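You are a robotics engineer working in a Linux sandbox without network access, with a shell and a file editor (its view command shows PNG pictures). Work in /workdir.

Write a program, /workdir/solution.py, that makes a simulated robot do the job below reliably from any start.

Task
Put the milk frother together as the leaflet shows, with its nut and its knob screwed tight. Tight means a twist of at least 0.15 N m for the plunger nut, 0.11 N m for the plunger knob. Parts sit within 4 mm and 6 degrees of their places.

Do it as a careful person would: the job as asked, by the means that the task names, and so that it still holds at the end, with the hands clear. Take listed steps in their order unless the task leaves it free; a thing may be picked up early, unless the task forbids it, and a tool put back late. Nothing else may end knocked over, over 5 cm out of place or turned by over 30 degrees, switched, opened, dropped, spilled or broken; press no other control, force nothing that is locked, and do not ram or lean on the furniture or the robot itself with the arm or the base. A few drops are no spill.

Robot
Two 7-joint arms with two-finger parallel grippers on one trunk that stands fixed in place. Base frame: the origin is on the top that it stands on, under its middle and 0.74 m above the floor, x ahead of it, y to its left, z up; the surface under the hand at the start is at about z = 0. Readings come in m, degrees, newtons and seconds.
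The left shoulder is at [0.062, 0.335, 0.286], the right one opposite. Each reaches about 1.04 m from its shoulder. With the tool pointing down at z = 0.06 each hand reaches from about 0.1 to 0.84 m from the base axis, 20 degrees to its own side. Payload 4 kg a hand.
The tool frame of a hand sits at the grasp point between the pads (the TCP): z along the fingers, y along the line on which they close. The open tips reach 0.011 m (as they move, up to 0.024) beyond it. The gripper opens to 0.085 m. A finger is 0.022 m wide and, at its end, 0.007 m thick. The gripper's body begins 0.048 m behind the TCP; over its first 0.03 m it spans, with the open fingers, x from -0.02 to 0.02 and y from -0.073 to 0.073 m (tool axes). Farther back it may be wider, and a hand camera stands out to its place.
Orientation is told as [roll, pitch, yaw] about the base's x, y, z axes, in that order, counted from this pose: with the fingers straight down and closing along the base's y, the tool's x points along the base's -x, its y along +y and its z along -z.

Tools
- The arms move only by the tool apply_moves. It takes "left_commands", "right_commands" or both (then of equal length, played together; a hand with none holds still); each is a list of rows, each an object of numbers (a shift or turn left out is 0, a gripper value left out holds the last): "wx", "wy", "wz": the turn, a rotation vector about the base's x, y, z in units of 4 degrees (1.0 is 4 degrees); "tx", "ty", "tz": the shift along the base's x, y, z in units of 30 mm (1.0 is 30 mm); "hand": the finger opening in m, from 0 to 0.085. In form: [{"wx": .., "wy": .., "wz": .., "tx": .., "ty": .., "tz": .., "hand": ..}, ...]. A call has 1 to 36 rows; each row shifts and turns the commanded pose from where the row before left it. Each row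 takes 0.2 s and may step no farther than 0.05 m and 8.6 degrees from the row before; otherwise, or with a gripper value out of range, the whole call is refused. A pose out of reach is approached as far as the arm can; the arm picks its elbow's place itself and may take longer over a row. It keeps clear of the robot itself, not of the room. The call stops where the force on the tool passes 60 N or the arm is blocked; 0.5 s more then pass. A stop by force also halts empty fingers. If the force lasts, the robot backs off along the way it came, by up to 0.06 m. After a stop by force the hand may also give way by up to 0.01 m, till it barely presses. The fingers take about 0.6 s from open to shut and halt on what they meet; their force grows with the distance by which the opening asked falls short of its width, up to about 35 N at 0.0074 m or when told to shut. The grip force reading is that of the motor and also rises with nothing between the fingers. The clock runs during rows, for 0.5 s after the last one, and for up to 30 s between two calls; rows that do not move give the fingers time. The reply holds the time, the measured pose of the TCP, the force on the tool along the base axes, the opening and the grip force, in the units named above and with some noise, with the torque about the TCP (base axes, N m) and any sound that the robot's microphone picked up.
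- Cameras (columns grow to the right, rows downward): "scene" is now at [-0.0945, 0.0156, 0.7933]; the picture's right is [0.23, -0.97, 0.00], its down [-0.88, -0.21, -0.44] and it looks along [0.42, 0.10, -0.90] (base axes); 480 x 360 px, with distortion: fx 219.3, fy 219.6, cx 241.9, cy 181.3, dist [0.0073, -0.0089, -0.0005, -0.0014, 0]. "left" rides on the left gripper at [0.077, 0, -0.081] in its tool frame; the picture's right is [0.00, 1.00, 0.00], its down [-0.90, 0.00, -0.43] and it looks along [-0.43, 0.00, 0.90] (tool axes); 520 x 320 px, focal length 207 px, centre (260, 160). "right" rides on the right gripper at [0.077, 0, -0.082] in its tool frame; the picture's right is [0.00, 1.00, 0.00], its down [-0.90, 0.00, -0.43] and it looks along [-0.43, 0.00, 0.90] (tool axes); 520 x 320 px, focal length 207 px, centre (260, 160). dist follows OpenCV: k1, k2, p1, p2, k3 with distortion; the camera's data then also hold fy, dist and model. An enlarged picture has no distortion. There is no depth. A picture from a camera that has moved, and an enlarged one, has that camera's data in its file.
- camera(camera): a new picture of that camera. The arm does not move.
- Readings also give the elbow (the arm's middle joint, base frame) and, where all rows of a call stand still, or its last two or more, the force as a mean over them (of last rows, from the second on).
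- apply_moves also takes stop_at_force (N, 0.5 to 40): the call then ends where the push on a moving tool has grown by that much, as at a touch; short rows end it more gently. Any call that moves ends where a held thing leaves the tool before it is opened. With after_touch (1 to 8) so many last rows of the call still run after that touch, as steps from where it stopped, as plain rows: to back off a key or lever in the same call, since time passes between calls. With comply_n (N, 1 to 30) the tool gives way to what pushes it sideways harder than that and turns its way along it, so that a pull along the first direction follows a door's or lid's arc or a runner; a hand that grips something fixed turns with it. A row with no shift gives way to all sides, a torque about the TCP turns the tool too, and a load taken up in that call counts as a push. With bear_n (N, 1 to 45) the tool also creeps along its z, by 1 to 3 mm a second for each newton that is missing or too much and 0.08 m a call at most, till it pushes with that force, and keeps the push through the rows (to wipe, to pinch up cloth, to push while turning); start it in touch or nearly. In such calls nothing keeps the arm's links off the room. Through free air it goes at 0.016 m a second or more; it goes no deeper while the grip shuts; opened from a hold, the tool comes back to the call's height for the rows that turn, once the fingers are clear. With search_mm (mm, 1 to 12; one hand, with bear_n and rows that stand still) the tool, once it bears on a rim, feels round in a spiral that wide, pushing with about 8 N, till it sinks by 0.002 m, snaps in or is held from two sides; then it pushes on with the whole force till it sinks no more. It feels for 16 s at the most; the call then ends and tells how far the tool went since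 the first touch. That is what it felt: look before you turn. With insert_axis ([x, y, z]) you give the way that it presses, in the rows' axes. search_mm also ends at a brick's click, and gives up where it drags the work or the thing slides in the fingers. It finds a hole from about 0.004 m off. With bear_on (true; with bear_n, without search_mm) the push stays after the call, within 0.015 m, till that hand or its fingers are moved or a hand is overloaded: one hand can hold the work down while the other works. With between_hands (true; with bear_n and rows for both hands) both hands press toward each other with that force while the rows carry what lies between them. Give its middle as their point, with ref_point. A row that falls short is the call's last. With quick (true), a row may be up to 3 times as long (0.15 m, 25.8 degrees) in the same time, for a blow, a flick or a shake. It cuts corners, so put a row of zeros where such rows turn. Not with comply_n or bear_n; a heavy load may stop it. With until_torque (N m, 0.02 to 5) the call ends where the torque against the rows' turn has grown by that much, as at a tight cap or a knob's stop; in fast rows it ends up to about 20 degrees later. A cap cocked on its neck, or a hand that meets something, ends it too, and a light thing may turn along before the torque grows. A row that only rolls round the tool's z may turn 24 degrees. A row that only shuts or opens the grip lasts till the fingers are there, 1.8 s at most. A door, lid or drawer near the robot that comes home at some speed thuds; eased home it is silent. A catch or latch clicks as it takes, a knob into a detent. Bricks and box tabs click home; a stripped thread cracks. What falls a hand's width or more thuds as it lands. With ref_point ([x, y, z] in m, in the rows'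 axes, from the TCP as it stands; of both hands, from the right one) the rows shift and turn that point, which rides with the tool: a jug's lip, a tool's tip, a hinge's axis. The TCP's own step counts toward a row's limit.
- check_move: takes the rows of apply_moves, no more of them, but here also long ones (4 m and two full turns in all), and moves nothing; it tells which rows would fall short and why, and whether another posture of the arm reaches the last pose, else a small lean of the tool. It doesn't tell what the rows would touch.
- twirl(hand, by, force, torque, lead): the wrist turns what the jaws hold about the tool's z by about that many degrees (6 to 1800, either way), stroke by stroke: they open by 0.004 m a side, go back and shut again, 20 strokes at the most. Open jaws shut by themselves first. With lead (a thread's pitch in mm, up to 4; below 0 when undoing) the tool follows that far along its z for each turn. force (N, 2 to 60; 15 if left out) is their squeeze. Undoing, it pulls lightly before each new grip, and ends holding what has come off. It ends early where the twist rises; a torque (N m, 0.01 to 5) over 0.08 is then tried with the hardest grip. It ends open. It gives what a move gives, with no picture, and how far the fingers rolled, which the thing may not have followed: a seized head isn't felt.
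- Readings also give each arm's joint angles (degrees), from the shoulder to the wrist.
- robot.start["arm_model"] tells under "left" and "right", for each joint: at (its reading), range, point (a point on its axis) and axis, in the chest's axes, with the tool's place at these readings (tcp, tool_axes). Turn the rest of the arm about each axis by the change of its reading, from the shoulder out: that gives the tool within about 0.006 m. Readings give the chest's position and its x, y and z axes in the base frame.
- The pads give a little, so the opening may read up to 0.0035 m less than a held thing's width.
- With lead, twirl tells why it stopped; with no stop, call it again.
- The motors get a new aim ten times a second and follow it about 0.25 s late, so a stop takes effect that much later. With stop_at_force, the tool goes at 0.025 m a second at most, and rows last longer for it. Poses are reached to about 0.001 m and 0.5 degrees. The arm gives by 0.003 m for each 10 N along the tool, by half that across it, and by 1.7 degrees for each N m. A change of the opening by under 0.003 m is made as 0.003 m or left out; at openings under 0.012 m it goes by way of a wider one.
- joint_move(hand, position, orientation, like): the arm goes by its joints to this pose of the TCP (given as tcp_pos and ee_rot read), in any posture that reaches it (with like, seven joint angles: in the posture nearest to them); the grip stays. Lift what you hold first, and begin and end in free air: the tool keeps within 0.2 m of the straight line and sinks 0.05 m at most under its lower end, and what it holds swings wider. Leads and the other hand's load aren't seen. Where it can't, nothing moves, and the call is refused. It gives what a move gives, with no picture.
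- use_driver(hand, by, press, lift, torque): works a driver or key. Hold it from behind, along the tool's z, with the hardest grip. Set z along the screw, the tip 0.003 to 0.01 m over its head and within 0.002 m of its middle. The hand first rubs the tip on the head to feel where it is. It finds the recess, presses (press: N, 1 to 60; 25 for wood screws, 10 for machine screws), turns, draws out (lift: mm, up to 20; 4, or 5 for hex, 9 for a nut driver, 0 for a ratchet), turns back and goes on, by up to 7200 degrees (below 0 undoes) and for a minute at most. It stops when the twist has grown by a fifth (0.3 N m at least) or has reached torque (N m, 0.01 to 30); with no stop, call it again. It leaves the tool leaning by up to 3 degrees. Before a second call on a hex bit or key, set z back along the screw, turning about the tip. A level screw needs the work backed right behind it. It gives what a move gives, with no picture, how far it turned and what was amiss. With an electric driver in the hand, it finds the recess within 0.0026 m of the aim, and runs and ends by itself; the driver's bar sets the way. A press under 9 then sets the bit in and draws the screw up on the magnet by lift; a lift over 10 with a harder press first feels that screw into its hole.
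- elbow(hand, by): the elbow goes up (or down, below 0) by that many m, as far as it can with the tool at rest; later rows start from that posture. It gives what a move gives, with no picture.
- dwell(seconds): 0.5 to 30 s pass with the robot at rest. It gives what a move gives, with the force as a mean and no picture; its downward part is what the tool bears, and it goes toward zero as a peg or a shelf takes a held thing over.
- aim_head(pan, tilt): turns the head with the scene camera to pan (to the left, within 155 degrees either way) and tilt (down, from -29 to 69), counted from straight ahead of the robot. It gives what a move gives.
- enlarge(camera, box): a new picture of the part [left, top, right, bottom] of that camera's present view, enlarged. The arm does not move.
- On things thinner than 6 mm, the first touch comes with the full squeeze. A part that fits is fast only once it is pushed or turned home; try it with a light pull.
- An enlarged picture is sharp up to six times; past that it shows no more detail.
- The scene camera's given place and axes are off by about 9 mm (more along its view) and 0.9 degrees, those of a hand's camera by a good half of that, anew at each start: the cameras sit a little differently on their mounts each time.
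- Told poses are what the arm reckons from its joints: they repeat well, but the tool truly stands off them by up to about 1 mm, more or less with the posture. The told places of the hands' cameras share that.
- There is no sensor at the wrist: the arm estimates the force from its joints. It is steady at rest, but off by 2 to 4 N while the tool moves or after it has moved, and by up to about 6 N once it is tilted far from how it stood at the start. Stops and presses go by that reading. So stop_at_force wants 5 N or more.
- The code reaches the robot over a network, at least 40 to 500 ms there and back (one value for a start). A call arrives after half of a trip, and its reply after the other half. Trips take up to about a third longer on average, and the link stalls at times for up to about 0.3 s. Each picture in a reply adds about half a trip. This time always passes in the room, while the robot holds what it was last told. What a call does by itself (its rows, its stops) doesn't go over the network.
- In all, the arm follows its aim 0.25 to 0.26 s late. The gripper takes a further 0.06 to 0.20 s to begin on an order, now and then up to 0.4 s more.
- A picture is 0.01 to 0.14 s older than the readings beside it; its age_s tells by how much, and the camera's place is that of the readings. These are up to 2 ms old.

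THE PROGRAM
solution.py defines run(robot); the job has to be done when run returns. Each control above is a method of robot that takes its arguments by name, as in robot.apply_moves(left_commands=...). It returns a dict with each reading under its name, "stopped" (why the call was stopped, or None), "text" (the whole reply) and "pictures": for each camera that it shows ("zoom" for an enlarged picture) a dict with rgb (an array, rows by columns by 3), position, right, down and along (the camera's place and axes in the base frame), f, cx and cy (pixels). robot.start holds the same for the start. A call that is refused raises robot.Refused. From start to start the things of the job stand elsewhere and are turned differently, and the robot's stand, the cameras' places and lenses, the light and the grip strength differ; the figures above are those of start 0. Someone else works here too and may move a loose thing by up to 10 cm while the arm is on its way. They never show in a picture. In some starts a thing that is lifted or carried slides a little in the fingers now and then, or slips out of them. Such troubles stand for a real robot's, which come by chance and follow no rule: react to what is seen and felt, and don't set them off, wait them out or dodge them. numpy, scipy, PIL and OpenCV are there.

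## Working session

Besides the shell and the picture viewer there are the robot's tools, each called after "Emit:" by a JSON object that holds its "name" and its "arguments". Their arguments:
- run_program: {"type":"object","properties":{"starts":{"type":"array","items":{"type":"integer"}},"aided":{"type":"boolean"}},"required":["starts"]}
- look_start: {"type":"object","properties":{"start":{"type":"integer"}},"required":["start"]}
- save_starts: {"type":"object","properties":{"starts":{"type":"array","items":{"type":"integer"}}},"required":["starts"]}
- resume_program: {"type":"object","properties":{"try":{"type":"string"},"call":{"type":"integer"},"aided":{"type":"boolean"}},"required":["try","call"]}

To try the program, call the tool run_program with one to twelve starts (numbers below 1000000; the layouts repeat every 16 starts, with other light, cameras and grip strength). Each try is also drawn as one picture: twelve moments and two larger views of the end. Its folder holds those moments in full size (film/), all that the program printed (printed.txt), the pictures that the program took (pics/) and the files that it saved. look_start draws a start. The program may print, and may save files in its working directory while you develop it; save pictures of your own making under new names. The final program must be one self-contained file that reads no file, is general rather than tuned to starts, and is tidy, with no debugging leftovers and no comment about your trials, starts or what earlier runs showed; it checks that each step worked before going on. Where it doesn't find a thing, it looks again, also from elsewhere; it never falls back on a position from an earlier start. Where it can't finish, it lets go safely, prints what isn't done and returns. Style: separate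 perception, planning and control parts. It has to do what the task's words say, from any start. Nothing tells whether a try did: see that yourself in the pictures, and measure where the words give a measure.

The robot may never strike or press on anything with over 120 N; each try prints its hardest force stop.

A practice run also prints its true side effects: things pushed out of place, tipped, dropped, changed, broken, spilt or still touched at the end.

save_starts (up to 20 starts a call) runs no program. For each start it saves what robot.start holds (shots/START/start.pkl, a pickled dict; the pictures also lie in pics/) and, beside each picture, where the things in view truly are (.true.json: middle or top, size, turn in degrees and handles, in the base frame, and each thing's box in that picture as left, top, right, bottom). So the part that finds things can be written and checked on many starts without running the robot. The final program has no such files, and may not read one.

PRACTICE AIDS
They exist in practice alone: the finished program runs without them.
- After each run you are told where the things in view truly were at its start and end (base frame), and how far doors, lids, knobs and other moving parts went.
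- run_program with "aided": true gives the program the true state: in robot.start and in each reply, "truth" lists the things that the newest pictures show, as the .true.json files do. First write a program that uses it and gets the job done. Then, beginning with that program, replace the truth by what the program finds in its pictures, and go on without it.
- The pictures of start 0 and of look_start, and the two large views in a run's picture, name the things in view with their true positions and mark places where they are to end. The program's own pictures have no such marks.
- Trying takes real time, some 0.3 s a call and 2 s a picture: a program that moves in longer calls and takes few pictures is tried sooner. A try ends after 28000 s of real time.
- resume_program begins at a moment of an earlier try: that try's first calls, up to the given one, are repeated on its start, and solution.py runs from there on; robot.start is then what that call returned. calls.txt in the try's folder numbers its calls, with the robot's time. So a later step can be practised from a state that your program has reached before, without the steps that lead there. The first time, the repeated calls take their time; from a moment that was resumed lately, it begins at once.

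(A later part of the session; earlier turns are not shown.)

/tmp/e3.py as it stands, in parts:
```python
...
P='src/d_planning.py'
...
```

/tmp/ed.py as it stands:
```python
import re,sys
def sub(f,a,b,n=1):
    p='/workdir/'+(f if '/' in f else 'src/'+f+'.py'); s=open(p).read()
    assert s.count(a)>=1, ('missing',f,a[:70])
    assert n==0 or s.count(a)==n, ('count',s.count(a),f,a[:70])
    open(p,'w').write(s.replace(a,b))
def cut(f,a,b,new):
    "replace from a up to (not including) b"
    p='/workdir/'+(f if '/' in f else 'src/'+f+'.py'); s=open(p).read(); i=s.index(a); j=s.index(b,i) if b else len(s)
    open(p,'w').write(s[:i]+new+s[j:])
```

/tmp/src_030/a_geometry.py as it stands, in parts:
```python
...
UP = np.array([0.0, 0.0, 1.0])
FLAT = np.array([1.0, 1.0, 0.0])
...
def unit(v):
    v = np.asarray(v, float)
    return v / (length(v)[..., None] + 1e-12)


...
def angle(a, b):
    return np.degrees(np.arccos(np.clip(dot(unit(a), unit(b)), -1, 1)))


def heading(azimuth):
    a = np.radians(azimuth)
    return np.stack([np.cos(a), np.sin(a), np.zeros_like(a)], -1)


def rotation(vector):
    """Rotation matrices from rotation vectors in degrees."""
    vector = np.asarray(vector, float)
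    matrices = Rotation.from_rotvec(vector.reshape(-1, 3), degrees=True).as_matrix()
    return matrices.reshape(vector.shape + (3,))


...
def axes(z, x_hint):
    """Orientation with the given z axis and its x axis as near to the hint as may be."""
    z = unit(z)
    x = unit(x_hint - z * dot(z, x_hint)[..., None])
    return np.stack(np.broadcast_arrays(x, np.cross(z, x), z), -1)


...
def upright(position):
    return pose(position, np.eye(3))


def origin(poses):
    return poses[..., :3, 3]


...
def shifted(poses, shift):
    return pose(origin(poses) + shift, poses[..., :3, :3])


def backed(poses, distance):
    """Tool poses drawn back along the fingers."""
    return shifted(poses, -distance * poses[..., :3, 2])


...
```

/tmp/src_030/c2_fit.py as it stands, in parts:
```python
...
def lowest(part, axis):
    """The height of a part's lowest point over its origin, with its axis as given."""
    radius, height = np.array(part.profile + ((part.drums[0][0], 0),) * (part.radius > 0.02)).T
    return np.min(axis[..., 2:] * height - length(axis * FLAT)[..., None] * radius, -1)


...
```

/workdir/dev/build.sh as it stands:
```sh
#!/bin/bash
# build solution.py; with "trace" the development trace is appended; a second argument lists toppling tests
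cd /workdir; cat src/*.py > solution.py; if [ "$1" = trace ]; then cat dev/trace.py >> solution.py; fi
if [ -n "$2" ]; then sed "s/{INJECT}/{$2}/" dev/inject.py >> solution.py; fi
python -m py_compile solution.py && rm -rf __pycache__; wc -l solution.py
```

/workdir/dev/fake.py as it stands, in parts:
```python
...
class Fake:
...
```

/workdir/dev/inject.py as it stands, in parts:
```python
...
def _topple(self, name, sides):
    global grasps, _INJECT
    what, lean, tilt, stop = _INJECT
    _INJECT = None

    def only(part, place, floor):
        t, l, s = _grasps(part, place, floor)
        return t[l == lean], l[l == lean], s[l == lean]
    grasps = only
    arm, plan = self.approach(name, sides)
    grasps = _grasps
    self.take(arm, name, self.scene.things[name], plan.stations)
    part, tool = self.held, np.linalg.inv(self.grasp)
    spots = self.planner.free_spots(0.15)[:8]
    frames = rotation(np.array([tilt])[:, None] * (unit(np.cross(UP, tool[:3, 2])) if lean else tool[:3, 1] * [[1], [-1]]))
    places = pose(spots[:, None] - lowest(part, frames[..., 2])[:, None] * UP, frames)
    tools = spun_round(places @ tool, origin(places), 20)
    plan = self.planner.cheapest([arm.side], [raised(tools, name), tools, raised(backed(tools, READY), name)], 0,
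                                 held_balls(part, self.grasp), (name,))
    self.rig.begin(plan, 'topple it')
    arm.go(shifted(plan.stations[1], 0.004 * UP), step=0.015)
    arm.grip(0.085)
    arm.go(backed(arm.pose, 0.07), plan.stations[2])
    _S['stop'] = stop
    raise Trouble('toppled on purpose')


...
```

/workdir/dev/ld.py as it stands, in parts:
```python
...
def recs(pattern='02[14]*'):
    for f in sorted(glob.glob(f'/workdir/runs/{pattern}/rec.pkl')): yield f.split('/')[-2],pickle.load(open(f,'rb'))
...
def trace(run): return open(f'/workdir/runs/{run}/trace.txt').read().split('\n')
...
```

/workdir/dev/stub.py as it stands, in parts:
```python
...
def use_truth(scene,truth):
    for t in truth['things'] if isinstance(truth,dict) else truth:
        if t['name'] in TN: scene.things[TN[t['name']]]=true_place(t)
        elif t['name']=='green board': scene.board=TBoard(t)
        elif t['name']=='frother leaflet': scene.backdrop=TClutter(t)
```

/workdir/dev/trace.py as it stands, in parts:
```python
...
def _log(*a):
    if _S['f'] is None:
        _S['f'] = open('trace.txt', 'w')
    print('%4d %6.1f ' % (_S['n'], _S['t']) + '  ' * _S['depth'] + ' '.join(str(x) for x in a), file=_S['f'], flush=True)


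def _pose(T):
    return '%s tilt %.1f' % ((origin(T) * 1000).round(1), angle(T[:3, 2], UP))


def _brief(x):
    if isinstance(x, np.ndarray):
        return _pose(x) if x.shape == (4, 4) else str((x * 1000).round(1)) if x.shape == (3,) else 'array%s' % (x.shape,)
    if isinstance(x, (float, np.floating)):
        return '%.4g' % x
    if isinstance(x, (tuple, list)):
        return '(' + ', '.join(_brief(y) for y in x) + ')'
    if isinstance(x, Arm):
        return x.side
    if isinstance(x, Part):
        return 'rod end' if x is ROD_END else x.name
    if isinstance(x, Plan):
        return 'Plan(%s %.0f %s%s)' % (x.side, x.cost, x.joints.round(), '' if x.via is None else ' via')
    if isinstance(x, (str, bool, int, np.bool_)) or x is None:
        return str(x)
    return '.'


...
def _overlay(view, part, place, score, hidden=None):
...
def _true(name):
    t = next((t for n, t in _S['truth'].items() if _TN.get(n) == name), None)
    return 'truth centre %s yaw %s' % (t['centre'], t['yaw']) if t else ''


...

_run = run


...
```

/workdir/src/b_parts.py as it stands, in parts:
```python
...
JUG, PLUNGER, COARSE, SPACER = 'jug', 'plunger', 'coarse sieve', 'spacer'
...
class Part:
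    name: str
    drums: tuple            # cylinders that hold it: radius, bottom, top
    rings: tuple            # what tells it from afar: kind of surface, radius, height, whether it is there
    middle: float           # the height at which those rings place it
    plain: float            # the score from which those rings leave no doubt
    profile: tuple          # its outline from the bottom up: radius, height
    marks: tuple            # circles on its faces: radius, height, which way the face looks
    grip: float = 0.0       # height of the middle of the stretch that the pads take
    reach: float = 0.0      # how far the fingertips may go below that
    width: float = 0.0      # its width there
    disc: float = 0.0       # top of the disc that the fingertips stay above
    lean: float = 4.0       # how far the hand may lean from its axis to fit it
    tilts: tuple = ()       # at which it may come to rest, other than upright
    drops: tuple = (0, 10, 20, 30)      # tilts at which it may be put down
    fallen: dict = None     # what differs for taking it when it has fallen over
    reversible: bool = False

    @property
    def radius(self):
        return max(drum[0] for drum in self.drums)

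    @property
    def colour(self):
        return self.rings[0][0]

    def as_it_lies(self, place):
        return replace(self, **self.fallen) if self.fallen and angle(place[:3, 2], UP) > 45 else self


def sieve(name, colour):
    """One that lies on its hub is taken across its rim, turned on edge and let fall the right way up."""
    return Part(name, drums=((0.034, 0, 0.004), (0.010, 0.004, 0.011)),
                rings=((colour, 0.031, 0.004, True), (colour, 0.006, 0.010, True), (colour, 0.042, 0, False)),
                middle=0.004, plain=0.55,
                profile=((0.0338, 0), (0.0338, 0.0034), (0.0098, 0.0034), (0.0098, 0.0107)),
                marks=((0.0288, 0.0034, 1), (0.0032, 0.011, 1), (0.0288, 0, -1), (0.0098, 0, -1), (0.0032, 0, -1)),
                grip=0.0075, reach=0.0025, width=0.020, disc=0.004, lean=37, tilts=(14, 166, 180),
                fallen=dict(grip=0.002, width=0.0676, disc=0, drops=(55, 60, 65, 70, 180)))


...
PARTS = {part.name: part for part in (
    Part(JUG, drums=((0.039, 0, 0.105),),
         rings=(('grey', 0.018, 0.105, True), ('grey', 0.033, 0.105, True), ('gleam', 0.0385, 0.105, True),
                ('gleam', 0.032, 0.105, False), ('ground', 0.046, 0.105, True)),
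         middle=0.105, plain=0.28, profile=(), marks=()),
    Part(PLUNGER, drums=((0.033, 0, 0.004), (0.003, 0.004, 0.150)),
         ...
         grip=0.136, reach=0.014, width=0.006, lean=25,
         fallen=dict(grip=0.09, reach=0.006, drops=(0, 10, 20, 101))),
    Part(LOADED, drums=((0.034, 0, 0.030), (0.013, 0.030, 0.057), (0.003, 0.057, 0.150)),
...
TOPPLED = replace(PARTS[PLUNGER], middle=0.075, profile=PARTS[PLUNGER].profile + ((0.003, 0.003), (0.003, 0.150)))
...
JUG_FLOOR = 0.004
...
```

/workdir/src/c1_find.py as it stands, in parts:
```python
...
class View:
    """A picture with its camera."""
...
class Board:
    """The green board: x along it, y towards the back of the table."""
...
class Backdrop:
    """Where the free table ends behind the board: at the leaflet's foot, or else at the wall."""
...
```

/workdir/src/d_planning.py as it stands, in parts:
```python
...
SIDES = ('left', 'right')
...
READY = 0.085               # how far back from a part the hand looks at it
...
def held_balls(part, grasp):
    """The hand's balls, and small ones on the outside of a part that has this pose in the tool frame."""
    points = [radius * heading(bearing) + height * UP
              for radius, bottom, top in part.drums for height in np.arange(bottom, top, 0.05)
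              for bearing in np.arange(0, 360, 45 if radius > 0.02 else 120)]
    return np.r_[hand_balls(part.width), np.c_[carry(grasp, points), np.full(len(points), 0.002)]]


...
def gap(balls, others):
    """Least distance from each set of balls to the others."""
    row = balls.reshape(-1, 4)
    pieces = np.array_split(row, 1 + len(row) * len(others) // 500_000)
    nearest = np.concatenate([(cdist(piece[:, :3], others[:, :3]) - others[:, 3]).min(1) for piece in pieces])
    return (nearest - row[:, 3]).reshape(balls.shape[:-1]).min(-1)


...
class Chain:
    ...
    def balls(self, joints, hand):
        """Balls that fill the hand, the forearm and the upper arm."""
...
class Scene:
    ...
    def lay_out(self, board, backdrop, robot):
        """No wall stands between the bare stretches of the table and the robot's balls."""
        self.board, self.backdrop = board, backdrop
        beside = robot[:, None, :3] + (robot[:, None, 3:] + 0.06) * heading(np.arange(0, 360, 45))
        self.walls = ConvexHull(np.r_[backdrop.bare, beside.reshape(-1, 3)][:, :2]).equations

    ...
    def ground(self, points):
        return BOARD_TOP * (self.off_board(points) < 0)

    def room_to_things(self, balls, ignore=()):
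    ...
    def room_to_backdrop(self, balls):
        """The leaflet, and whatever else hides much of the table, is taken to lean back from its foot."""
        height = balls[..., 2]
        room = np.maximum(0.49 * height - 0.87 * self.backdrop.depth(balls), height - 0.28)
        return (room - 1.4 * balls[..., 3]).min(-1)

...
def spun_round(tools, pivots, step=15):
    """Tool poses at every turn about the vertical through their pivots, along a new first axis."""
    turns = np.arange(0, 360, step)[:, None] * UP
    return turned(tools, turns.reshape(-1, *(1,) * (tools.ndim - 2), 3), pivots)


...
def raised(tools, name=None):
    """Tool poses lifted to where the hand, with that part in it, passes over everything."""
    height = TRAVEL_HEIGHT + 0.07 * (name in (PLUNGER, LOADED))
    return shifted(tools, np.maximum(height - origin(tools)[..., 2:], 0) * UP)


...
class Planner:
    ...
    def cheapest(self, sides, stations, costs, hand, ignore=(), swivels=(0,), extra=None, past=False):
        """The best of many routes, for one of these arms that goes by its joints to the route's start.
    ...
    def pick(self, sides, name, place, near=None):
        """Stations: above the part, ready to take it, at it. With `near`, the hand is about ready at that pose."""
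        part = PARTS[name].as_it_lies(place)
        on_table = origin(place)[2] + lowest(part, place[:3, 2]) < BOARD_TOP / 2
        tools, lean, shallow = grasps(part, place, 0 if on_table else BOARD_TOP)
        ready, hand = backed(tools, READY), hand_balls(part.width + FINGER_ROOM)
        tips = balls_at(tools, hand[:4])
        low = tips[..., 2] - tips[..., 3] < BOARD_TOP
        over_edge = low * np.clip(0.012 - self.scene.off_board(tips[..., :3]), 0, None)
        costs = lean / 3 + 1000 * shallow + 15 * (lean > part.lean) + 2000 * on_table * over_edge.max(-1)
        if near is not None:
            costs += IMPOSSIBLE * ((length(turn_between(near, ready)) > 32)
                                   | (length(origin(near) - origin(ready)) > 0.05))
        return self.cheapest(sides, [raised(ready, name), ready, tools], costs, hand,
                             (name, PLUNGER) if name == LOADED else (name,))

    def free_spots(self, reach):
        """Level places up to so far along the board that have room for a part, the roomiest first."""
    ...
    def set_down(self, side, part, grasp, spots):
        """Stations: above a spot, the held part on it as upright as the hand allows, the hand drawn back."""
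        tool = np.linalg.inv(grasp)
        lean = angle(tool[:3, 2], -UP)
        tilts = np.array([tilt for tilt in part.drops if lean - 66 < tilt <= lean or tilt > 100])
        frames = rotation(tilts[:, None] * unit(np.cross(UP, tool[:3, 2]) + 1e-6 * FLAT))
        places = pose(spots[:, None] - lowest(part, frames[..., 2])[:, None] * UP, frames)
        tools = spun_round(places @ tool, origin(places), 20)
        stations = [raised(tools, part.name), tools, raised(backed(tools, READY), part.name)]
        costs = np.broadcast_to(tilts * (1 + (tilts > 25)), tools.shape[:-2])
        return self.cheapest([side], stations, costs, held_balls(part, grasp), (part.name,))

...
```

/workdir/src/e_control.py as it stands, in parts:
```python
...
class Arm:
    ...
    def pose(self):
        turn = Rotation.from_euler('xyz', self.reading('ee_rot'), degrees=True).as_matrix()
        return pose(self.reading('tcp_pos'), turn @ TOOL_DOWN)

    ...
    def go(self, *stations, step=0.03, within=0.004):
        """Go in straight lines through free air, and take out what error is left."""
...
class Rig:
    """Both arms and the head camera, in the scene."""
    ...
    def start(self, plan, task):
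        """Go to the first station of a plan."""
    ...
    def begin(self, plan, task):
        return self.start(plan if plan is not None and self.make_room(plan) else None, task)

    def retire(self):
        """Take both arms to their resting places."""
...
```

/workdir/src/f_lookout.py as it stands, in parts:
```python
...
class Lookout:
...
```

```bash
cd /workdir && cat > dev/plan_fallen.py <<'E'
exec(open('/workdir/dev/ld.py').read())
sys.path.insert(0,'/workdir/dev'); import fake
HEAD={int(n.split('start')[1])%16:[r for r in rec if r['cam']=='scene'][0]['picture'] for n,rec in recs()}
rng=np.random.default_rng(int(sys.argv[1]))
for k in sys.argv[1:]:
    F=fake.Fake(k); rig=Rig(F); sc=rig.scene; P=rig.planner; use_truth(sc,F.start['truth']); t=time.time(); out=[]
    for a in rig.arms.values(): a.go(shifted(a.pose,(.36-origin(a.pose)[2])*UP))
    v=View(HEAD.get(int(k),F.start['pictures']['scene'])); b=Board(v); tb=sc.board.place; sc.lay_out(b,Backdrop(v,b),np.r_[[(*a.chain.foot,.13) for a in rig.arms.values()],rig.balls()])
    sc.board.place=sc.backdrop.place=shifted(b.place,origin(tb)-origin(b.place))
    p0=origin(sc.things.pop(PLUNGER))
    for trial in range(6):
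        while True:
            w=p0*FLAT+rng.normal(0,.06,3)*FLAT; tip=w+.147*heading(rng.uniform(0,360))
            w=w+(sc.ground(w)+.032)*UP; tip=tip+(sc.ground(tip)+.003)*UP
            pl=pose(w,axes(tip-w,UP)); bl=np.r_[[(*w,.03)],np.c_[np.linspace(w,tip,15),np.full(15,.004)]]
            if sc.room_to_things(bl)>0 and sc.room_to_backdrop(bl)>0 and gap(bl,rig.balls())>0: break
        sc.things[PLUNGER]=pl
        p=P.pick(SIDES,PLUNGER,pl); del sc.things[PLUNGER]
        if p is None: out.append('NONE'); continue
        try:
            a=rig.begin(p,'x'); g=np.linalg.inv(p.stations[-1])@pl; part=PARTS[PLUNGER].as_it_lies(pl)
            q=P.set_down(a.side,part,g,P.free_spots(.18)[:12:2]) or P.set_down(a.side,part,g,P.free_spots(.3))
            out.append('%.0f lean %.0f -> %s'%(p.cost,angle(g[:3,2],-UP),q and '%.0f tilt %.0f'%(q.cost,angle((q.stations[1]@g)[:3,2],UP))))
        except Trouble as e: out.append(str(e))
    print(k,' | '.join(out),flush=True)
E
(python dev/plan_fallen.py 0 1 2 3 4 5 6 7 > /tmp/o1 2>&1 &) ; python dev/plan_fallen.py 8 9 10 11 12 13 14 15 > /tmp/o2 2>&1; sleep 20; cat /tmp/o1 /tmp/o2
```

```text
0 44 lean 60 -> 9 tilt 0 | 56 lean 115 -> 206 tilt 101 | 81 lean 115 -> 208 tilt 101 | 59 lean 105 -> 203 tilt 101 | 66 lean 65 -> 11 tilt 0 | 50 lean 65 -> 17 tilt 0
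1 95 lean 150 -> 205 tilt 101 | 45 lean 70 -> 20 tilt 10 | 51 lean 75 -> 19 tilt 10 | 61 lean 105 -> 205 tilt 101 | 49 lean 70 -> 18 tilt 10 | 42 lean 65 -> 10 tilt 0
2 72 lean 100 -> 206 tilt 101 | 86 lean 95 -> 206 tilt 101 | 48 lean 60 -> 17 tilt 10 | 55 lean 90 -> 205 tilt 101 | 36 lean 60 -> 16 tilt 10 | 44 lean 80 -> 27 tilt 20
3 60 lean 105 -> 203 tilt 101 | 59 lean 65 -> 16 tilt 0 | 55 lean 65 -> 16 tilt 0 | 104 lean 140 -> 205 tilt 101 | 91 lean 70 -> 22 tilt 10 | 65 lean 110 -> 209 tilt 101
4 55 lean 105 -> 203 tilt 101 | 48 lean 90 -> 206 tilt 101 | 51 lean 90 -> 202 tilt 101 | 59 lean 105 -> 205 tilt 101 | 53 lean 85 -> 28 tilt 20 | 42 lean 60 -> 12 tilt 0
5 77 lean 70 -> 21 tilt 10 | 59 lean 120 -> 208 tilt 101 | 62 lean 115 -> 204 tilt 101 | 55 lean 105 -> 205 tilt 101 | 41 lean 70 -> 19 tilt 10 | 60 lean 120 -> 206 tilt 101
6 58 lean 105 -> 205 tilt 101 | 46 lean 70 -> 29 tilt 20 | 65 lean 70 -> 26 tilt 10 | 51 lean 95 -> 206 tilt 101 | 228 lean 130 -> 205 tilt 101 | NONE
7 68 lean 125 -> 208 tilt 101 | 80 lean 60 -> 9 tilt 0 | 55 lean 95 -> 202 tilt 101 | 85 lean 130 -> 204 tilt 101 | NONE | 59 lean 110 -> 204 tilt 101
8 54 lean 75 -> 18 tilt 10 | 56 lean 65 -> 16 tilt 0 | 44 lean 75 -> 26 tilt 10 | NONE | 75 lean 135 -> 206 tilt 101 | 43 lean 75 -> 24 tilt 10
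9 40 lean 65 -> 15 tilt 10 | 36 lean 45 -> 5 tilt 0 | 51 lean 70 -> 21 tilt 10 | 41 lean 65 -> 10 tilt 0 | 53 lean 100 -> 203 tilt 101 | 55 lean 100 -> 205 tilt 101
10 54 lean 70 -> 23 tilt 10 | 64 lean 80 -> 31 tilt 20 | 66 lean 100 -> 205 tilt 101 | 58 lean 65 -> 19 tilt 10 | 58 lean 80 -> 32 tilt 20 | no way was found to x
11 58 lean 60 -> 20 tilt 10 | 47 lean 90 -> 204 tilt 101 | 49 lean 80 -> 26 tilt 20 | 65 lean 60 -> 20 tilt 10 | 50 lean 80 -> 38 tilt 20 | 56 lean 85 -> 41 tilt 20
12 42 lean 55 -> 10 tilt 0 | 46 lean 55 -> 9 tilt 0 | 57 lean 65 -> 10 tilt 0 | 40 lean 55 -> 11 tilt 0 | 58 lean 75 -> 28 tilt 20 | 53 lean 100 -> 208 tilt 101
13 57 lean 70 -> 17 tilt 10 | 53 lean 55 -> 15 tilt 0 | 55 lean 65 -> 19 tilt 10 | 75 lean 135 -> 215 tilt 101 | 64 lean 135 -> 221 tilt 101 | 55 lean 60 -> 17 tilt 0
14 52 lean 95 -> 205 tilt 101 | 52 lean 65 -> 17 tilt 10 | 50 lean 65 -> 17 tilt 10 | 54 lean 90 -> 204 tilt 101 | 44 lean 80 -> 30 tilt 20 | 51 lean 100 -> 205 tilt 101
15 46 lean 80 -> 30 tilt 20 | 274 lean 75 -> 24 tilt 10 | 62 lean 110 -> 215 tilt 101 | 45 lean 50 -> 6 tilt 0 | 50 lean 70 -> 20 tilt 10 | 36 lean 50 -> 6 tilt 0
```

```bash
cd /workdir && cat > /tmp/e33.py <<'E'
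exec(open('/tmp/ed.py').read())
sub('b_parts',"""    fallen: dict = None ""","""    slant: float = 66.0     # how far from the vertical the hand may be to put it down
    fallen: dict = None """)
sub('b_parts',"drops=(0, 10, 20, 101))","drops=(0, 10, 20, 101), slant=106)")
sub('d_planning',"if lean - 66 < tilt","if lean - part.slant < tilt")
E
python /tmp/e33.py; (python dev/plan_fallen.py 0 1 2 3 4 5 6 7 > /tmp/o1 2>&1 &) ; python dev/plan_fallen.py 8 9 10 11 12 13 14 15 > /tmp/o2 2>&1; sleep 20; cat /tmp/o1 /tmp/o2
```

```text
0 44 lean 60 -> 9 tilt 0 | 56 lean 115 -> 206 tilt 101 | 81 lean 115 -> 39 tilt 20 | 59 lean 105 -> 31 tilt 20 | 66 lean 65 -> 11 tilt 0 | 50 lean 65 -> 17 tilt 0
1 95 lean 150 -> 205 tilt 101 | 45 lean 70 -> 9 tilt 0 | 51 lean 75 -> 10 tilt 0 | 61 lean 105 -> 32 tilt 20 | 49 lean 70 -> 8 tilt 0 | 42 lean 65 -> 10 tilt 0
2 72 lean 100 -> 206 tilt 101 | 86 lean 95 -> 206 tilt 101 | 48 lean 60 -> 17 tilt 10 | 55 lean 90 -> 71 tilt 20 | 36 lean 60 -> 16 tilt 10 | 44 lean 80 -> 27 tilt 20
3 60 lean 105 -> 27 tilt 10 | 59 lean 65 -> 16 tilt 0 | 55 lean 65 -> 16 tilt 0 | 104 lean 140 -> 205 tilt 101 | 91 lean 70 -> 22 tilt 10 | 65 lean 110 -> 30 tilt 20
4 55 lean 105 -> 34 tilt 20 | 48 lean 90 -> 22 tilt 10 | 51 lean 90 -> 35 tilt 20 | 59 lean 105 -> 205 tilt 101 | 53 lean 85 -> 27 tilt 10 | 42 lean 60 -> 12 tilt 0
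5 77 lean 70 -> 20 tilt 0 | 59 lean 120 -> 208 tilt 101 | 62 lean 115 -> 204 tilt 101 | 55 lean 105 -> 205 tilt 101 | 41 lean 70 -> 19 tilt 10 | 60 lean 120 -> 206 tilt 101
6 58 lean 105 -> 48 tilt 20 | 46 lean 70 -> 29 tilt 20 | 65 lean 70 -> 26 tilt 10 | 51 lean 95 -> 30 tilt 20 | 228 lean 130 -> 205 tilt 101 | NONE
7 68 lean 125 -> 208 tilt 101 | 80 lean 60 -> 9 tilt 0 | 55 lean 95 -> 202 tilt 101 | 85 lean 130 -> 204 tilt 101 | NONE | 59 lean 110 -> 204 tilt 101
8 54 lean 75 -> 13 tilt 0 | 56 lean 65 -> 16 tilt 0 | 44 lean 75 -> 26 tilt 10 | NONE | 75 lean 135 -> 206 tilt 101 | 43 lean 75 -> 21 tilt 0
9 40 lean 65 -> 15 tilt 10 | 36 lean 45 -> 5 tilt 0 | 51 lean 70 -> 11 tilt 0 | 41 lean 65 -> 10 tilt 0 | 53 lean 100 -> 31 tilt 20 | 55 lean 100 -> 205 tilt 101
10 54 lean 70 -> 23 tilt 10 | 64 lean 80 -> 31 tilt 20 | 66 lean 100 -> 205 tilt 101 | 58 lean 65 -> 19 tilt 10 | 58 lean 80 -> 32 tilt 20 | no way was found to x
11 58 lean 60 -> 20 tilt 10 | 47 lean 90 -> 26 tilt 20 | 49 lean 80 -> 17 tilt 10 | 65 lean 60 -> 20 tilt 10 | 50 lean 80 -> 38 tilt 20 | 56 lean 85 -> 41 tilt 20
12 42 lean 55 -> 10 tilt 0 | 46 lean 55 -> 9 tilt 0 | 57 lean 65 -> 10 tilt 0 | 40 lean 55 -> 11 tilt 0 | 58 lean 75 -> 28 tilt 20 | 53 lean 100 -> 59 tilt 20
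13 57 lean 70 -> 9 tilt 0 | 53 lean 55 -> 15 tilt 0 | 55 lean 65 -> 19 tilt 10 | 75 lean 135 -> 215 tilt 101 | 64 lean 135 -> 221 tilt 101 | 55 lean 60 -> 17 tilt 0
14 52 lean 95 -> 24 tilt 10 | 52 lean 65 -> 17 tilt 10 | 50 lean 65 -> 17 tilt 10 | 54 lean 90 -> 47 tilt 20 | 44 lean 80 -> 23 tilt 10 | 51 lean 100 -> 44 tilt 20
15 46 lean 80 -> 30 tilt 20 | 274 lean 75 -> 24 tilt 10 | 62 lean 110 -> 215 tilt 101 | 45 lean 50 -> 6 tilt 0 | 50 lean 70 -> 20 tilt 10 | 36 lean 50 -> 6 tilt 0
```

```bash
cd /workdir && python - <<'E'
s=open('dev/plan_fallen.py').read()
i=s.index("        sc.things[PLUNGER]=pl\n"); j=s.index("    print(k,")
s=s[:i]+'''        res=[]
        for r in range(4):
            sc.things[PLUNGER]=pl
            p=P.pick(SIDES,PLUNGER,pl); del sc.things[PLUNGER]
            if p is None: res.append('NONE'); break
            try:
                a=rig.begin(p,'x'); g=np.linalg.inv(p.stations[-1])@pl; part=PARTS[PLUNGER].as_it_lies(pl)
                q=P.set_down(a.side,part,g,P.free_spots(.18)[:12:2]) or P.set_down(a.side,part,g,P.free_spots(.3))
                rig.begin(q,'down'); pl=q.stations[1]@g; tl=angle(pl[:3,2],UP)
                res.append('%.0f>%.0f'%(angle(g[:3,2],-UP),tl))
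                if tl<45: break
            except Trouble as e: res.append(str(e)); break
        out.append(' '.join(res))
'''+s[j:]
open('dev/plan_fallen.py','w').write(s)
E
(python dev/plan_fallen.py 0 1 2 3 4 5 6 7 > /tmp/o1 2>&1 &) ; python dev/plan_fallen.py 8 9 10 11 12 13 14 15 > /tmp/o2 2>&1; sleep 60; cat /tmp/o1 /tmp/o2
```

```text
0 60>0 | 125>101 90>10 | 115>101 55>0 | 105>20 | 65>0 | 65>0
<string>:1348: UserWarning: Gimbal lock detected. Setting third angle to zero since it is not possible to uniquely determine all angles.
<string>:1140: UserWarning: Gimbal lock detected. Setting third angle to zero since it is not possible to uniquely determine all angles.
1 150>101 125>101 90>0 | 65>0 | 60>0 | no way was found to x | no way was found to x | 60>0
2 100>101 85>20 | 95>101 75>20 | 60>10 | 85>20 | 60>10 | 80>20
3 105>10 | 65>0 | 65>0 | 125>101 90>20 | no way was found to x | 115>101 90>20
4 105>20 | 85>20 | 95>20 | 100>20 | 85>10 | 60>0
5 70>0 | 120>101 115>101 100>20 | 115>101 60>0 | 100>101 90>20 | 70>10 | 120>101 80>10
6 105>20 | 70>20 | 65>10 | 95>20 | 130>101 80>10 | NONE
7 125>101 105>20 | 55>0 | no way was found to x | 130>101 105>101 95>101 95>101 | NONE | 110>101 90>20
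8 75>0 | 65>0 | 80>10 | NONE | 135>101 95>101 85>20 | 75>0
9 65>10 | 45>0 | 75>0 | 65>0 | 90>10 | 100>101 95>20
10 70>10 | 80>20 | 100>101 85>20 | 65>10 | 80>20 | no way was found to x
11 60>10 | 90>20 | 85>20 | 60>10 | 75>20 | 85>10
12 55>0 | 55>0 | 65>0 | 55>0 | 75>20 | 95>20
13 70>0 | 55>0 | 65>10 | 135>101 50>0 | 140>101 50>0 | 60>0
14 95>10 | 70>0 | 65>0 | 90>20 | 80>0 | 100>20
15 80>20 | 75>10 | 110>101 65>10 | 50>0 | 70>10 | 50>0
```

```bash
cd /workdir && cat > /tmp/t4.py <<'E'
exec(open('/workdir/dev/ld.py').read())
sys.path.insert(0,'/workdir/dev'); import fake
HEAD={int(n.split('start')[1])%16:[r for r in rec if r['cam']=='scene'][0]['picture'] for n,rec in recs()}
_g=grasps
for k in sys.argv[1:]:
    F=fake.Fake(k); rig=Rig(F); sc=rig.scene; P=rig.planner; use_truth(sc,F.start['truth']); out=[]
    for a in rig.arms.values(): a.go(shifted(a.pose,(.36-origin(a.pose)[2])*UP))
    v=View(HEAD.get(int(k),F.start['pictures']['scene'])); b=Board(v); tb=sc.board.place; sc.lay_out(b,Backdrop(v,b),np.r_[[(*a.chain.foot,.13) for a in rig.arms.values()],rig.balls()])
    sc.board.place=sc.backdrop.place=shifted(b.place,origin(tb)-origin(b.place))
    sc.things[PLUNGER]=upright(origin(sc.things[JUG])+JUG_FLOOR*UP)
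    def grasps(part,place,floor):
        t,l,s=_g(part,place,floor); return t[l==35],l[l==35],s[l==35]
    pl=sc.things[COARSE]; p=P.pick(SIDES,COARSE,pl); grasps=_g; del sc.things[COARSE]
    if p is None: print(k,'no pick'); continue
    a=rig.begin(p,'x'); g=np.linalg.inv(p.stations[-1])@pl; part=PARTS[COARSE]; tool=np.linalg.inv(g)
    for tilt,h in ((100,0.02),(105,.03),(110,.04),(120,.05)):
        spots=P.free_spots(.18)[:12]+h*UP
        frames = rotation(np.array([tilt])[:, None] * (unit(np.cross(UP, tool[:3, 2]))))
        places = pose(spots[:, None] - lowest(part, frames[..., 2])[:, None] * UP, frames)
        tools = spun_round(places @ tool, origin(places), 20)
        q=P.cheapest([a.side],[raised(tools,COARSE),tools,raised(backed(tools,READY),COARSE)],0,held_balls(part,g),(COARSE,))
        out.append('%d: hand %.0f %s'%(tilt,angle(tools[0,0,0][:3,2],-UP),q and '%.0f'%q.cost))
    # the flip itself, from random upside-down places
    rng=np.random.default_rng(1); rig.retire()
    for trial in range(5):
        while True:
            w=origin(pl)*FLAT+rng.normal(0,.09,3)*FLAT; w=w+sc.ground(w)*UP
            bl=np.array([(*w,.036)])
            if sc.room_to_things(bl)>0 and sc.room_to_backdrop(bl)>0 and gap(bl,rig.balls())>0: break
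        fr=rotation(rng.choice([166,180])*heading(rng.uniform(0,360))); u=pose(w-lowest(part,fr[:,2])*UP,fr)
        sc.things[COARSE]=u; p=P.pick(SIDES,COARSE,u); del sc.things[COARSE]
        if p is None: out.append('NONE'); continue
        try:
            a=rig.begin(p,'x'); g=np.linalg.inv(p.stations[-1])@u; pt=part.as_it_lies(u)
            q=P.set_down(a.side,pt,g,P.free_spots(.18)[:12:2]) or P.set_down(a.side,pt,g,P.free_spots(.3))
            out.append('[%.0f: %.0f lean %.0f -> %s]'%(angle(u[:3,2],UP),p.cost,angle(g[:3,2],-UP),q and '%.0f tilt %.0f'%(q.cost,angle((q.stations[1]@g)[:3,2],UP))))
        except Trouble as e: out.append(str(e))
        rig.retire()
    print(k,' | '.join(out),flush=True)
E
(python /tmp/t4.py 0 1 4 8 > /tmp/o1 2>&1 &) ; python /tmp/t4.py 9 10 13 12 > /tmp/o2 2>&1; sleep 15; cat /tmp/o1 /tmp/o2
```

```text
0 100: hand 65 14 | 105: hand 70 24 | 110: hand 75 55 | 120: hand 85 None | [180: 61 lean 130 -> 224 tilt 70] | [180: 87 lean 155 -> 365 tilt 180] | [166: 63 lean 135 -> 154 tilt 70] | [166: 71 lean 160 -> 365 tilt 180] | [180: 68 lean 140 -> 361 tilt 180]
1 100: hand 65 9 | 105: hand 70 9 | 110: hand 75 11 | 120: hand 85 None | [180: 62 lean 125 -> 152 tilt 70] | [180: 64 lean 140 -> 368 tilt 180] | [180: 63 lean 130 -> 204 tilt 70] | [166: 88 lean 150 -> 361 tilt 180] | [166: 65 lean 125 -> 150 tilt 70]
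4 100: hand 65 12 | 105: hand 70 29 | 110: hand 75 57 | 120: hand 85 None | [180: 67 lean 145 -> 369 tilt 180] | [180: 69 lean 145 -> 361 tilt 180] | [180: 62 lean 135 -> 152 tilt 70] | [166: 67 lean 145 -> 367 tilt 180] | [180: 60 lean 120 -> 145 tilt 65]
8 100: hand 65 36 | 105: hand 70 60 | 110: hand 75 None | 120: hand 85 None | [180: 65 lean 140 -> 363 tilt 180] | [180: 81 lean 150 -> 364 tilt 180] | [166: 64 lean 135 -> 369 tilt 180] | [166: 67 lean 135 -> 368 tilt 180] | [180: 67 lean 140 -> 363 tilt 180]
9 100: hand 65 27 | 105: hand 70 49 | 110: hand 75 69 | 120: hand 85 None | [180: 59 lean 120 -> 139 tilt 65] | [180: 57 lean 115 -> 130 tilt 60] | [166: 72 lean 150 -> 362 tilt 180] | [166: 60 lean 120 -> 138 tilt 65] | [180: 60 lean 115 -> 127 tilt 60]
10 100: hand 65 7 | 105: hand 70 12 | 110: hand 75 19 | 120: hand 85 None | [180: 64 lean 125 -> 149 tilt 70] | [180: 67 lean 145 -> 361 tilt 180] | [180: 62 lean 130 -> 175 tilt 70] | [166: 65 lean 135 -> 179 tilt 70] | [180: 63 lean 135 -> 156 tilt 70]
13 100: hand 65 7 | 105: hand 70 7 | 110: hand 75 29 | 120: hand 85 None | [166: 68 lean 135 -> 164 tilt 70] | [180: 71 lean 145 -> 362 tilt 180] | [180: 60 lean 120 -> 161 tilt 70] | [180: 61 lean 130 -> 156 tilt 65] | [166: 61 lean 130 -> 168 tilt 70]
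12 100: hand 65 50 | 105: hand 70 52 | 110: hand 75 53 | 120: hand 85 55 | [180: 67 lean 140 -> 365 tilt 180] | [180: 87 lean 155 -> 361 tilt 180] | [166: 67 lean 140 -> 362 tilt 180] | [166: 65 lean 145 -> 361 tilt 180] | [166: 63 lean 125 -> 129 tilt 60]
```

```bash
cd /workdir && cat > /tmp/e34.py <<'E'
exec(open('/tmp/ed.py').read())
sub('b_parts',"drops=(0, 10, 20, 101), slant=106)","lean=95, slant=106, drops=(0, 10, 20, 101))")
sub('b_parts',"disc=0, drops=(55","disc=0, lean=127, drops=(55")
sub('b_parts',"# how far the hand may lean from its axis to fit it","# how far the hand may lean from its axis to fit it, or to right it")
sub('d_planning',"""        costs = lean / 3 + 1000 * shallow + 15 * (lean > part.lean) + 2000 * on_table * over_edge.max(-1)
""","""        costs = (lean / 3 + (15 if part is PARTS[name] else 150) * (lean > part.lean)
                 + 1000 * shallow + 2000 * on_table * over_edge.max(-1))
""")
E
python /tmp/e34.py; sed -i 's/for tilt,h in ((100,0.02),(105,.03),(110,.04),(120,.05))/for tilt,h in ((105,.03),)/' /tmp/t4.py; (python /tmp/t4.py 0 1 4 8 > /tmp/o1 2>&1 &) ; python /tmp/t4.py 9 10 13 12 > /tmp/o2 2>&1; sleep 15; cat /tmp/o1 /tmp/o2
```

```text
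0 105: hand 70 24 | [180: 52 lean 125 -> 158 tilt 70] | [180: 125 lean 125 -> 163 tilt 70] | [166: 198 lean 135 -> 154 tilt 70] | [166: 206 lean 160 -> 365 tilt 180] | [180: 66 lean 125 -> 167 tilt 70]
1 105: hand 70 9 | [180: 47 lean 125 -> 152 tilt 70] | [180: 58 lean 125 -> 150 tilt 70] | [180: 55 lean 125 -> 151 tilt 70] | [166: 108 lean 125 -> 140 tilt 60] | [166: 44 lean 115 -> 138 tilt 55]
4 105: hand 70 29 | [180: 101 lean 125 -> 375 tilt 180] | [180: 107 lean 125 -> 200 tilt 70] | [180: 54 lean 125 -> 152 tilt 70] | [166: 99 lean 125 -> 154 tilt 70] | [180: 45 lean 120 -> 145 tilt 65]
8 105: hand 70 60 | [180: 56 lean 125 -> 195 tilt 70] | [180: 120 lean 125 -> 405 tilt 180] | [166: 199 lean 135 -> 369 tilt 180] | [166: 93 lean 125 -> 184 tilt 70] | [180: 56 lean 125 -> 183 tilt 70]
9 105: hand 70 49 | [180: 44 lean 120 -> 139 tilt 65] | [180: 42 lean 115 -> 130 tilt 60] | [166: 207 lean 150 -> 362 tilt 180] | [166: 45 lean 120 -> 138 tilt 65] | [180: 45 lean 115 -> 127 tilt 60]
10 105: hand 70 12 | [180: 49 lean 125 -> 149 tilt 70] | [180: 116 lean 125 -> 146 tilt 70] | [180: 50 lean 125 -> 149 tilt 70] | [166: 200 lean 135 -> 179 tilt 70] | [180: 53 lean 120 -> 138 tilt 65]
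13 105: hand 70 7 | [166: 74 lean 125 -> 152 tilt 60] | [180: 98 lean 125 -> 173 tilt 70] | [180: 45 lean 120 -> 161 tilt 70] | [180: 62 lean 125 -> 151 tilt 70] | [166: 56 lean 120 -> 127 tilt 55]
12 105: hand 70 52 | [180: 72 lean 125 -> 146 tilt 70] | [180: 121 lean 125 -> 204 tilt 70] | [166: 203 lean 135 -> 149 tilt 70] | [166: 201 lean 145 -> 361 tilt 180] | [166: 46 lean 125 -> 129 tilt 60]
```

```bash
cd /workdir && python - <<'E'
s=open('dev/inject.py').read()
s=s.replace("spots = self.planner.free_spots(0.15)[:8]","spots = self.planner.free_spots(0.18)[:12] + 0.03 * UP * (name == COARSE)")
open('dev/inject.py','w').write(s)
s=open('dev/trace.py').read()
s=s.replace("def _brief(x):","def _brief(x):\n    if isinstance(x, View):\n        return '.'")
s=s.replace("_run = run\n","""_toppled = Lookout.see_toppled


def _traced_toppled(self, view, grid):
    r = _toppled(self, view, grid)
    if r:
        _log('  toppled', _pose(self.scene.things[PLUNGER]), _true(PLUNGER))
        _overlay(view, TOPPLED, self.scene.things[PLUNGER], 1)
    return r


Lookout.see_toppled = _traced_toppled
_run = run
""")
open('dev/trace.py','w').write(s)
E
dev/build.sh trace "65: (COARSE, 35, 105, 'step'), 74: (COARSE, 35, 105, 'step'), 77: (COARSE, 35, 105, 'step'), 68: (PLUNGER, 0, 60, 'step'), 76: (PLUNGER, 0, 60, 'step'), 73: (PLUNGER, 0, 60, 'step')"
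```

```text
2336 solution.py
```

Emit:
{"name": "run_program", "arguments": {"starts": [65,74,77,68,76,73], "aided": true}}

```text
start 65: the program ran to its end; ended at 1045 s after 554 calls; force stops 0; side effects: none; picture: runs/031_start65/film.png
truly, at the start (base frame, m): frother jug middle [0.237, 0.028, 0.063], turned -90.0 degrees; plunger middle [0.27, 0.123, 0.085], turned -90.0 degrees; coarse sieve middle [0.27, 0.213, 0.016], turned -90.0 degrees; fine sieve middle [0.216, 0.343, 0.006], turned -129.0 degrees; sieve spacer middle [0.352, 0.042, 0.006], turned 83.0 degrees; frother lid middle [0.289, -0.207, 0.023], turned -51.0 degrees; plunger nut middle [0.153, -0.113, 0.017], turned -35.0 degrees; plunger knob middle [0.186, -0.258, 0.013], turned -11.0 degrees; frother leaflet middle [0.502, 0.059, 0.133], turned -93.0 degrees; green board middle [0.218, 0.028, 0.005], turned -90.0 degrees
truly, at the end (base frame, m): frother jug middle [0.23, 0.019, 0.063], turned -106.0 degrees; plunger middle [0.211, 0.023, 0.089], turned -171.0 degrees; coarse sieve middle [0.211, 0.022, 0.023], turned 167.0 degrees; fine sieve middle [0.211, 0.023, 0.045], turned 163.0 degrees; sieve spacer middle [0.211, 0.023, 0.034], turned -23.0 degrees; frother lid middle [0.211, 0.023, 0.121], turned -126.0 degrees; plunger knob middle [0.211, 0.023, 0.166], turned 70.0 degrees; green board middle [0.218, 0.028, 0.005], turned -90.0 degrees; frother leaflet middle [0.502, 0.059, 0.133], turned -93.0 degrees; purple t-shirt middle [0.417, -0.724, 0.027], its own corners (two of the hem, then the upper outer ends) [[0.386, -0.741, 0.005], [0.413, -0.745, 0.001], [0.477, -0.813, 0.001], [0.394, -0.628, 0.002]], the middle of its top edge [0.462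, -0.712, 0.003], 22% lying open
Trying to put the coarse sieve on the rod: the right arm was stopped: stopped in row 16 (right hand): the held thing left the tool; the commanded pose is now the measured one
The frother is put together.
calls 554 time 1045.0 cpu 86 MB 389

start 74: the program ran to its end; ended at 270 s after 139 calls; force stops 0; side effects: none; picture: runs/031_start74/film.png
truly, at the start (base frame, m): frother jug middle [0.303, 0.175, 0.063], turned 85.0 degrees; plunger middle [0.419, 0.25, 0.085], turned -135.0 degrees; coarse sieve middle [0.483, 0.313, 0.016], turned -135.0 degrees; fine sieve middle [0.409, 0.387, 0.016], turned -135.0 degrees; sieve spacer middle [0.578, 0.41, 0.006], turned -152.0 degrees; frother lid middle [0.178, 0.013, 0.021], turned 38.0 degrees; plunger nut middle [0.077, 0.062, 0.007], turned 102.0 degrees; plunger knob middle [0.129, 0.124, 0.023], turned 31.0 degrees; frother leaflet middle [0.536, 0.042, 0.133], turned -131.0 degrees; green board middle [0.315, 0.219, 0.005], turned -135.0 degrees
truly, at the end (base frame, m): frother jug middle [0.303, 0.175, 0.063], turned 86.0 degrees; plunger middle [0.321, 0.173, 0.089], turned -180.0 degrees; coarse sieve middle [0.321, 0.172, 0.024], turned 137.0 degrees; fine sieve middle [0.409, 0.387, 0.016], turned -135.0 degrees; sieve spacer middle [0.578, 0.41, 0.006], turned -152.0 degrees; frother lid middle [0.178, 0.013, 0.021], turned 38.0 degrees; plunger nut middle [0.077, 0.062, 0.007], turned 102.0 degrees; plunger knob middle [0.129, 0.124, 0.023], turned 31.0 degrees; frother leaflet middle [0.536, 0.042, 0.133], turned -131.0 degrees; green board middle [0.315, 0.219, 0.005], turned -135.0 degrees
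Trying to put the coarse sieve on the rod: toppled on purpose
Traceback (most recent call last):
  File "solution.py", line 2248, in run
    _run(robot)
    ~~~~^^^^^^^
  File "solution.py", line 2054, in run
    while steps and job.attempt(*steps[0]):
                    ~~~~~~~~~~~^^^^^^^^^^^
  File "solution.py", line 2332, in _stopping_attempt
    raise RuntimeError('enough')
RuntimeError: enough

calls 138 time 269.6 cpu 36 MB 437

start 77: the program ran to its end; ended at 400 s after 217 calls; force stops 0; side effects: none; picture: runs/031_start77/film.png
truly, at the start (base frame, m): frother jug middle [0.287, 0.178, 0.063], turned -90.0 degrees; plunger middle [0.32, 0.273, 0.085], turned -90.0 degrees; coarse sieve middle [0.35, 0.365, 0.016], turned -59.0 degrees; fine sieve middle [0.22, 0.334, 0.016], turned 180.0 degrees; frother lid middle [0.296, 0.066, 0.024], turned -73.0 degrees; plunger nut middle [0.222, -0.017, 0.017], turned 88.0 degrees; plunger knob middle [0.433, 0.071, 0.014], turned 48.0 degrees; frother leaflet middle [0.532, 0.197, 0.133], turned -85.0 degrees; green board middle [0.268, 0.178, 0.005], turned -90.0 degrees
truly, at the end (base frame, m): frother jug middle [0.287, 0.178, 0.063], turned -90.0 degrees; plunger middle [0.268, 0.177, 0.089], turned -141.0 degrees; coarse sieve middle [0.267, 0.177, 0.024], turned -18.0 degrees; fine sieve middle [0.22, 0.334, 0.016], turned 180.0 degrees; sieve spacer middle [0.189, 0.269, 0.016], turned 141.0 degrees; frother lid middle [0.298, 0.073, 0.024], turned -82.0 degrees; plunger nut middle [0.222, -0.017, 0.017], turned 88.0 degrees; plunger knob middle [0.433, 0.071, 0.014], turned 48.0 degrees; green board middle [0.268, 0.178, 0.005], turned -90.0 degrees; frother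 leaflet middle [0.532, 0.197, 0.133], turned -85.0 degrees
Trying to put the plunger into the jug: the left arm was stopped: stopped in row 6 (left hand): the held thing left the tool; the commanded pose is now the measured one
Trying to put the coarse sieve on the rod: toppled on purpose
Trying to put the coarse sieve on the rod: the hand missed the coarse sieve
Traceback (most recent call last):
  File "solution.py", line 2248, in run
    _run(robot)
    ~~~~^^^^^^^
  File "solution.py", line 2054, in run
    while steps and job.attempt(*steps[0]):
                    ~~~~~~~~~~~^^^^^^^^^^^
  File "solution.py", line 2332, in _stopping_attempt
    raise RuntimeError('enough')
RuntimeError: enough

calls 217 time 399.8 cpu 70 MB 435

start 68: the program ran to its end; ended at 1207 s after 553 calls; force stops 0; side effects: none; picture: runs/031_start68/film.png
truly, at the start (base frame, m): frother jug middle [0.329, 0.135, 0.063], turned -135.0 degrees; plunger middle [0.419, 0.179, 0.085], turned -135.0 degrees; coarse sieve middle [0.483, 0.243, 0.016], turned -135.0 degrees; fine sieve middle [0.437, 0.322, 0.016], turned 56.0 degrees; sieve spacer middle [0.365, 0.294, 0.016], turned 131.0 degrees; frother lid middle [0.275, 0.032, 0.024], turned -101.0 degrees; plunger nut middle [0.24, -0.062, 0.017], turned -123.0 degrees; plunger knob middle [0.137, -0.082, 0.013], turned 140.0 degrees; frother leaflet middle [0.514, -0.048, 0.133], turned -141.0 degrees; green board middle [0.315, 0.148, 0.005], turned -135.0 degrees
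truly, at the end (base frame, m): frother jug middle [0.33, 0.132, 0.063], turned -146.0 degrees; plunger middle [0.321, 0.147, 0.089], turned 105.0 degrees; coarse sieve middle [0.321, 0.147, 0.023], turned 98.0 degrees; fine sieve middle [0.322, 0.147, 0.045], turned -121.0 degrees; sieve spacer middle [0.321, 0.147, 0.034], turned -19.0 degrees; frother lid middle [0.32, 0.147, 0.121], turned -93.0 degrees; plunger nut middle [0.321, 0.147, 0.058], turned 38.0 degrees; plunger knob middle [0.321, 0.147, 0.166], turned -166.0 degrees; green board middle [0.316, 0.149, 0.005], turned -135.0 degrees; frother leaflet middle [0.514, -0.048, 0.133], turned -141.0 degrees
Trying to put the plunger into the jug: no way was found to topple it
Trying to put the nut on the rod: the hand missed the nut
The frother is put together.
calls 553 time 1206.9 cpu 84 MB 402

start 76: the program ran to its end; ended at 770 s after 388 calls; force stops 0; side effects: none; picture: runs/031_start76/film.png
truly, at the start (base frame, m): frother jug middle [0.336, 0.129, 0.063], turned -135.0 degrees; plunger middle [0.419, 0.179, 0.085], turned -135.0 degrees; coarse sieve middle [0.483, 0.243, 0.016], turned -135.0 degrees; fine sieve middle [0.433, 0.367, 0.014], turned -16.0 degrees; sieve spacer middle [0.205, 0.098, 0.016], turned -158.0 degrees; frother lid middle [0.275, 0.011, 0.024], turned 30.0 degrees; plunger nut middle [0.294, 0.236, 0.017], turned -144.0 degrees; plunger knob middle [0.134, -0.095, 0.013], turned -11.0 degrees; frother leaflet middle [0.513, 0.003, 0.133], turned -134.0 degrees; green board middle [0.315, 0.148, 0.005], turned -135.0 degrees
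truly, at the end (base frame, m): frother jug middle [0.336, 0.129, 0.063], turned -135.0 degrees; plunger middle [0.321, 0.144, 0.089], turned 169.0 degrees; coarse sieve middle [0.483, 0.243, 0.016], turned -135.0 degrees; fine sieve middle [0.433, 0.367, 0.014], turned -16.0 degrees; frother lid middle [0.275, 0.011, 0.024], turned 30.0 degrees; plunger nut middle [0.294, 0.236, 0.017], turned -144.0 degrees; plunger knob middle [0.134, -0.095, 0.013], turned -11.0 degrees; green board middle [0.315, 0.148, 0.005], turned -135.0 degrees; frother leaflet middle [0.513, 0.003, 0.133], turned -134.0 degrees
Trying to put the plunger into the jug: toppled on purpose
Trying to put the plunger into the jug: no way was found to take the plunger
Trying to put the plunger into the jug: no way was found to take the plunger
Trying to put the plunger into the jug: no way was found to take the plunger
Trying to put the plunger into the jug: no way was found to take the plunger
Traceback (most recent call last):
  File "solution.py", line 2248, in run
    _run(robot)
    ~~~~^^^^^^^
  File "solution.py", line 2054, in run
    while steps and job.attempt(*steps[0]):
                    ~~~~~~~~~~~^^^^^^^^^^^
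  File "solution.py", line 2332, in _stopping_attempt
    raise RuntimeError('enough')
RuntimeError: enough

calls 388 time 769.8 cpu 185 MB 502

start 73: the program ran to its end; ended at 1102 s after 618 calls; force stops 0; side effects: none; picture: runs/031_start73/film.png
truly, at the start (base frame, m): frother jug middle [0.324, 0.115, 0.063], turned -133.0 degrees; plunger middle [0.409, 0.17, 0.085], turned -9.0 degrees; coarse sieve middle [0.617, 0.272, 0.006], turned -42.0 degrees; fine sieve middle [0.482, 0.329, 0.012], turned -118.0 degrees; sieve spacer middle [0.302, -0.029, 0.006], turned -42.0 degrees; frother lid middle [0.254, 0.019, 0.024], turned -135.0 degrees; plunger nut middle [0.167, -0.056, 0.013], turned 132.0 degrees; plunger knob middle [0.216, 0.162, 0.023], turned 20.0 degrees; frother leaflet middle [0.505, -0.006, 0.133], turned -135.0 degrees; green board middle [0.315, 0.148, 0.005], turned -135.0 degrees
truly, at the end (base frame, m): frother jug middle [0.321, 0.145, 0.063], turned -172.0 degrees; plunger middle [0.319, 0.164, 0.089], turned 39.0 degrees; coarse sieve middle [0.319, 0.164, 0.023], turned -117.0 degrees; fine sieve middle [0.319, 0.164, 0.045], turned -173.0 degrees; sieve spacer middle [0.319, 0.164, 0.034], turned -23.0 degrees; frother lid middle [0.319, 0.164, 0.121], turned 162.0 degrees; plunger knob middle [0.319, 0.164, 0.166], turned 168.0 degrees; green board middle [0.317, 0.15, 0.005], turned -135.0 degrees; frother leaflet middle [0.505, -0.006, 0.133], turned -135.0 degrees
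Trying to put the plunger into the jug: joint_move was refused: it found no way there; nothing moved
Trying to put the plunger back into the jug: the plunger with its sieves did not go down into the jug
Trying to put the plunger back into the jug: the plunger with its sieves did not go down into the jug
The frother is put together.
calls 617 time 1101.5 cpu 90 MB 375
```

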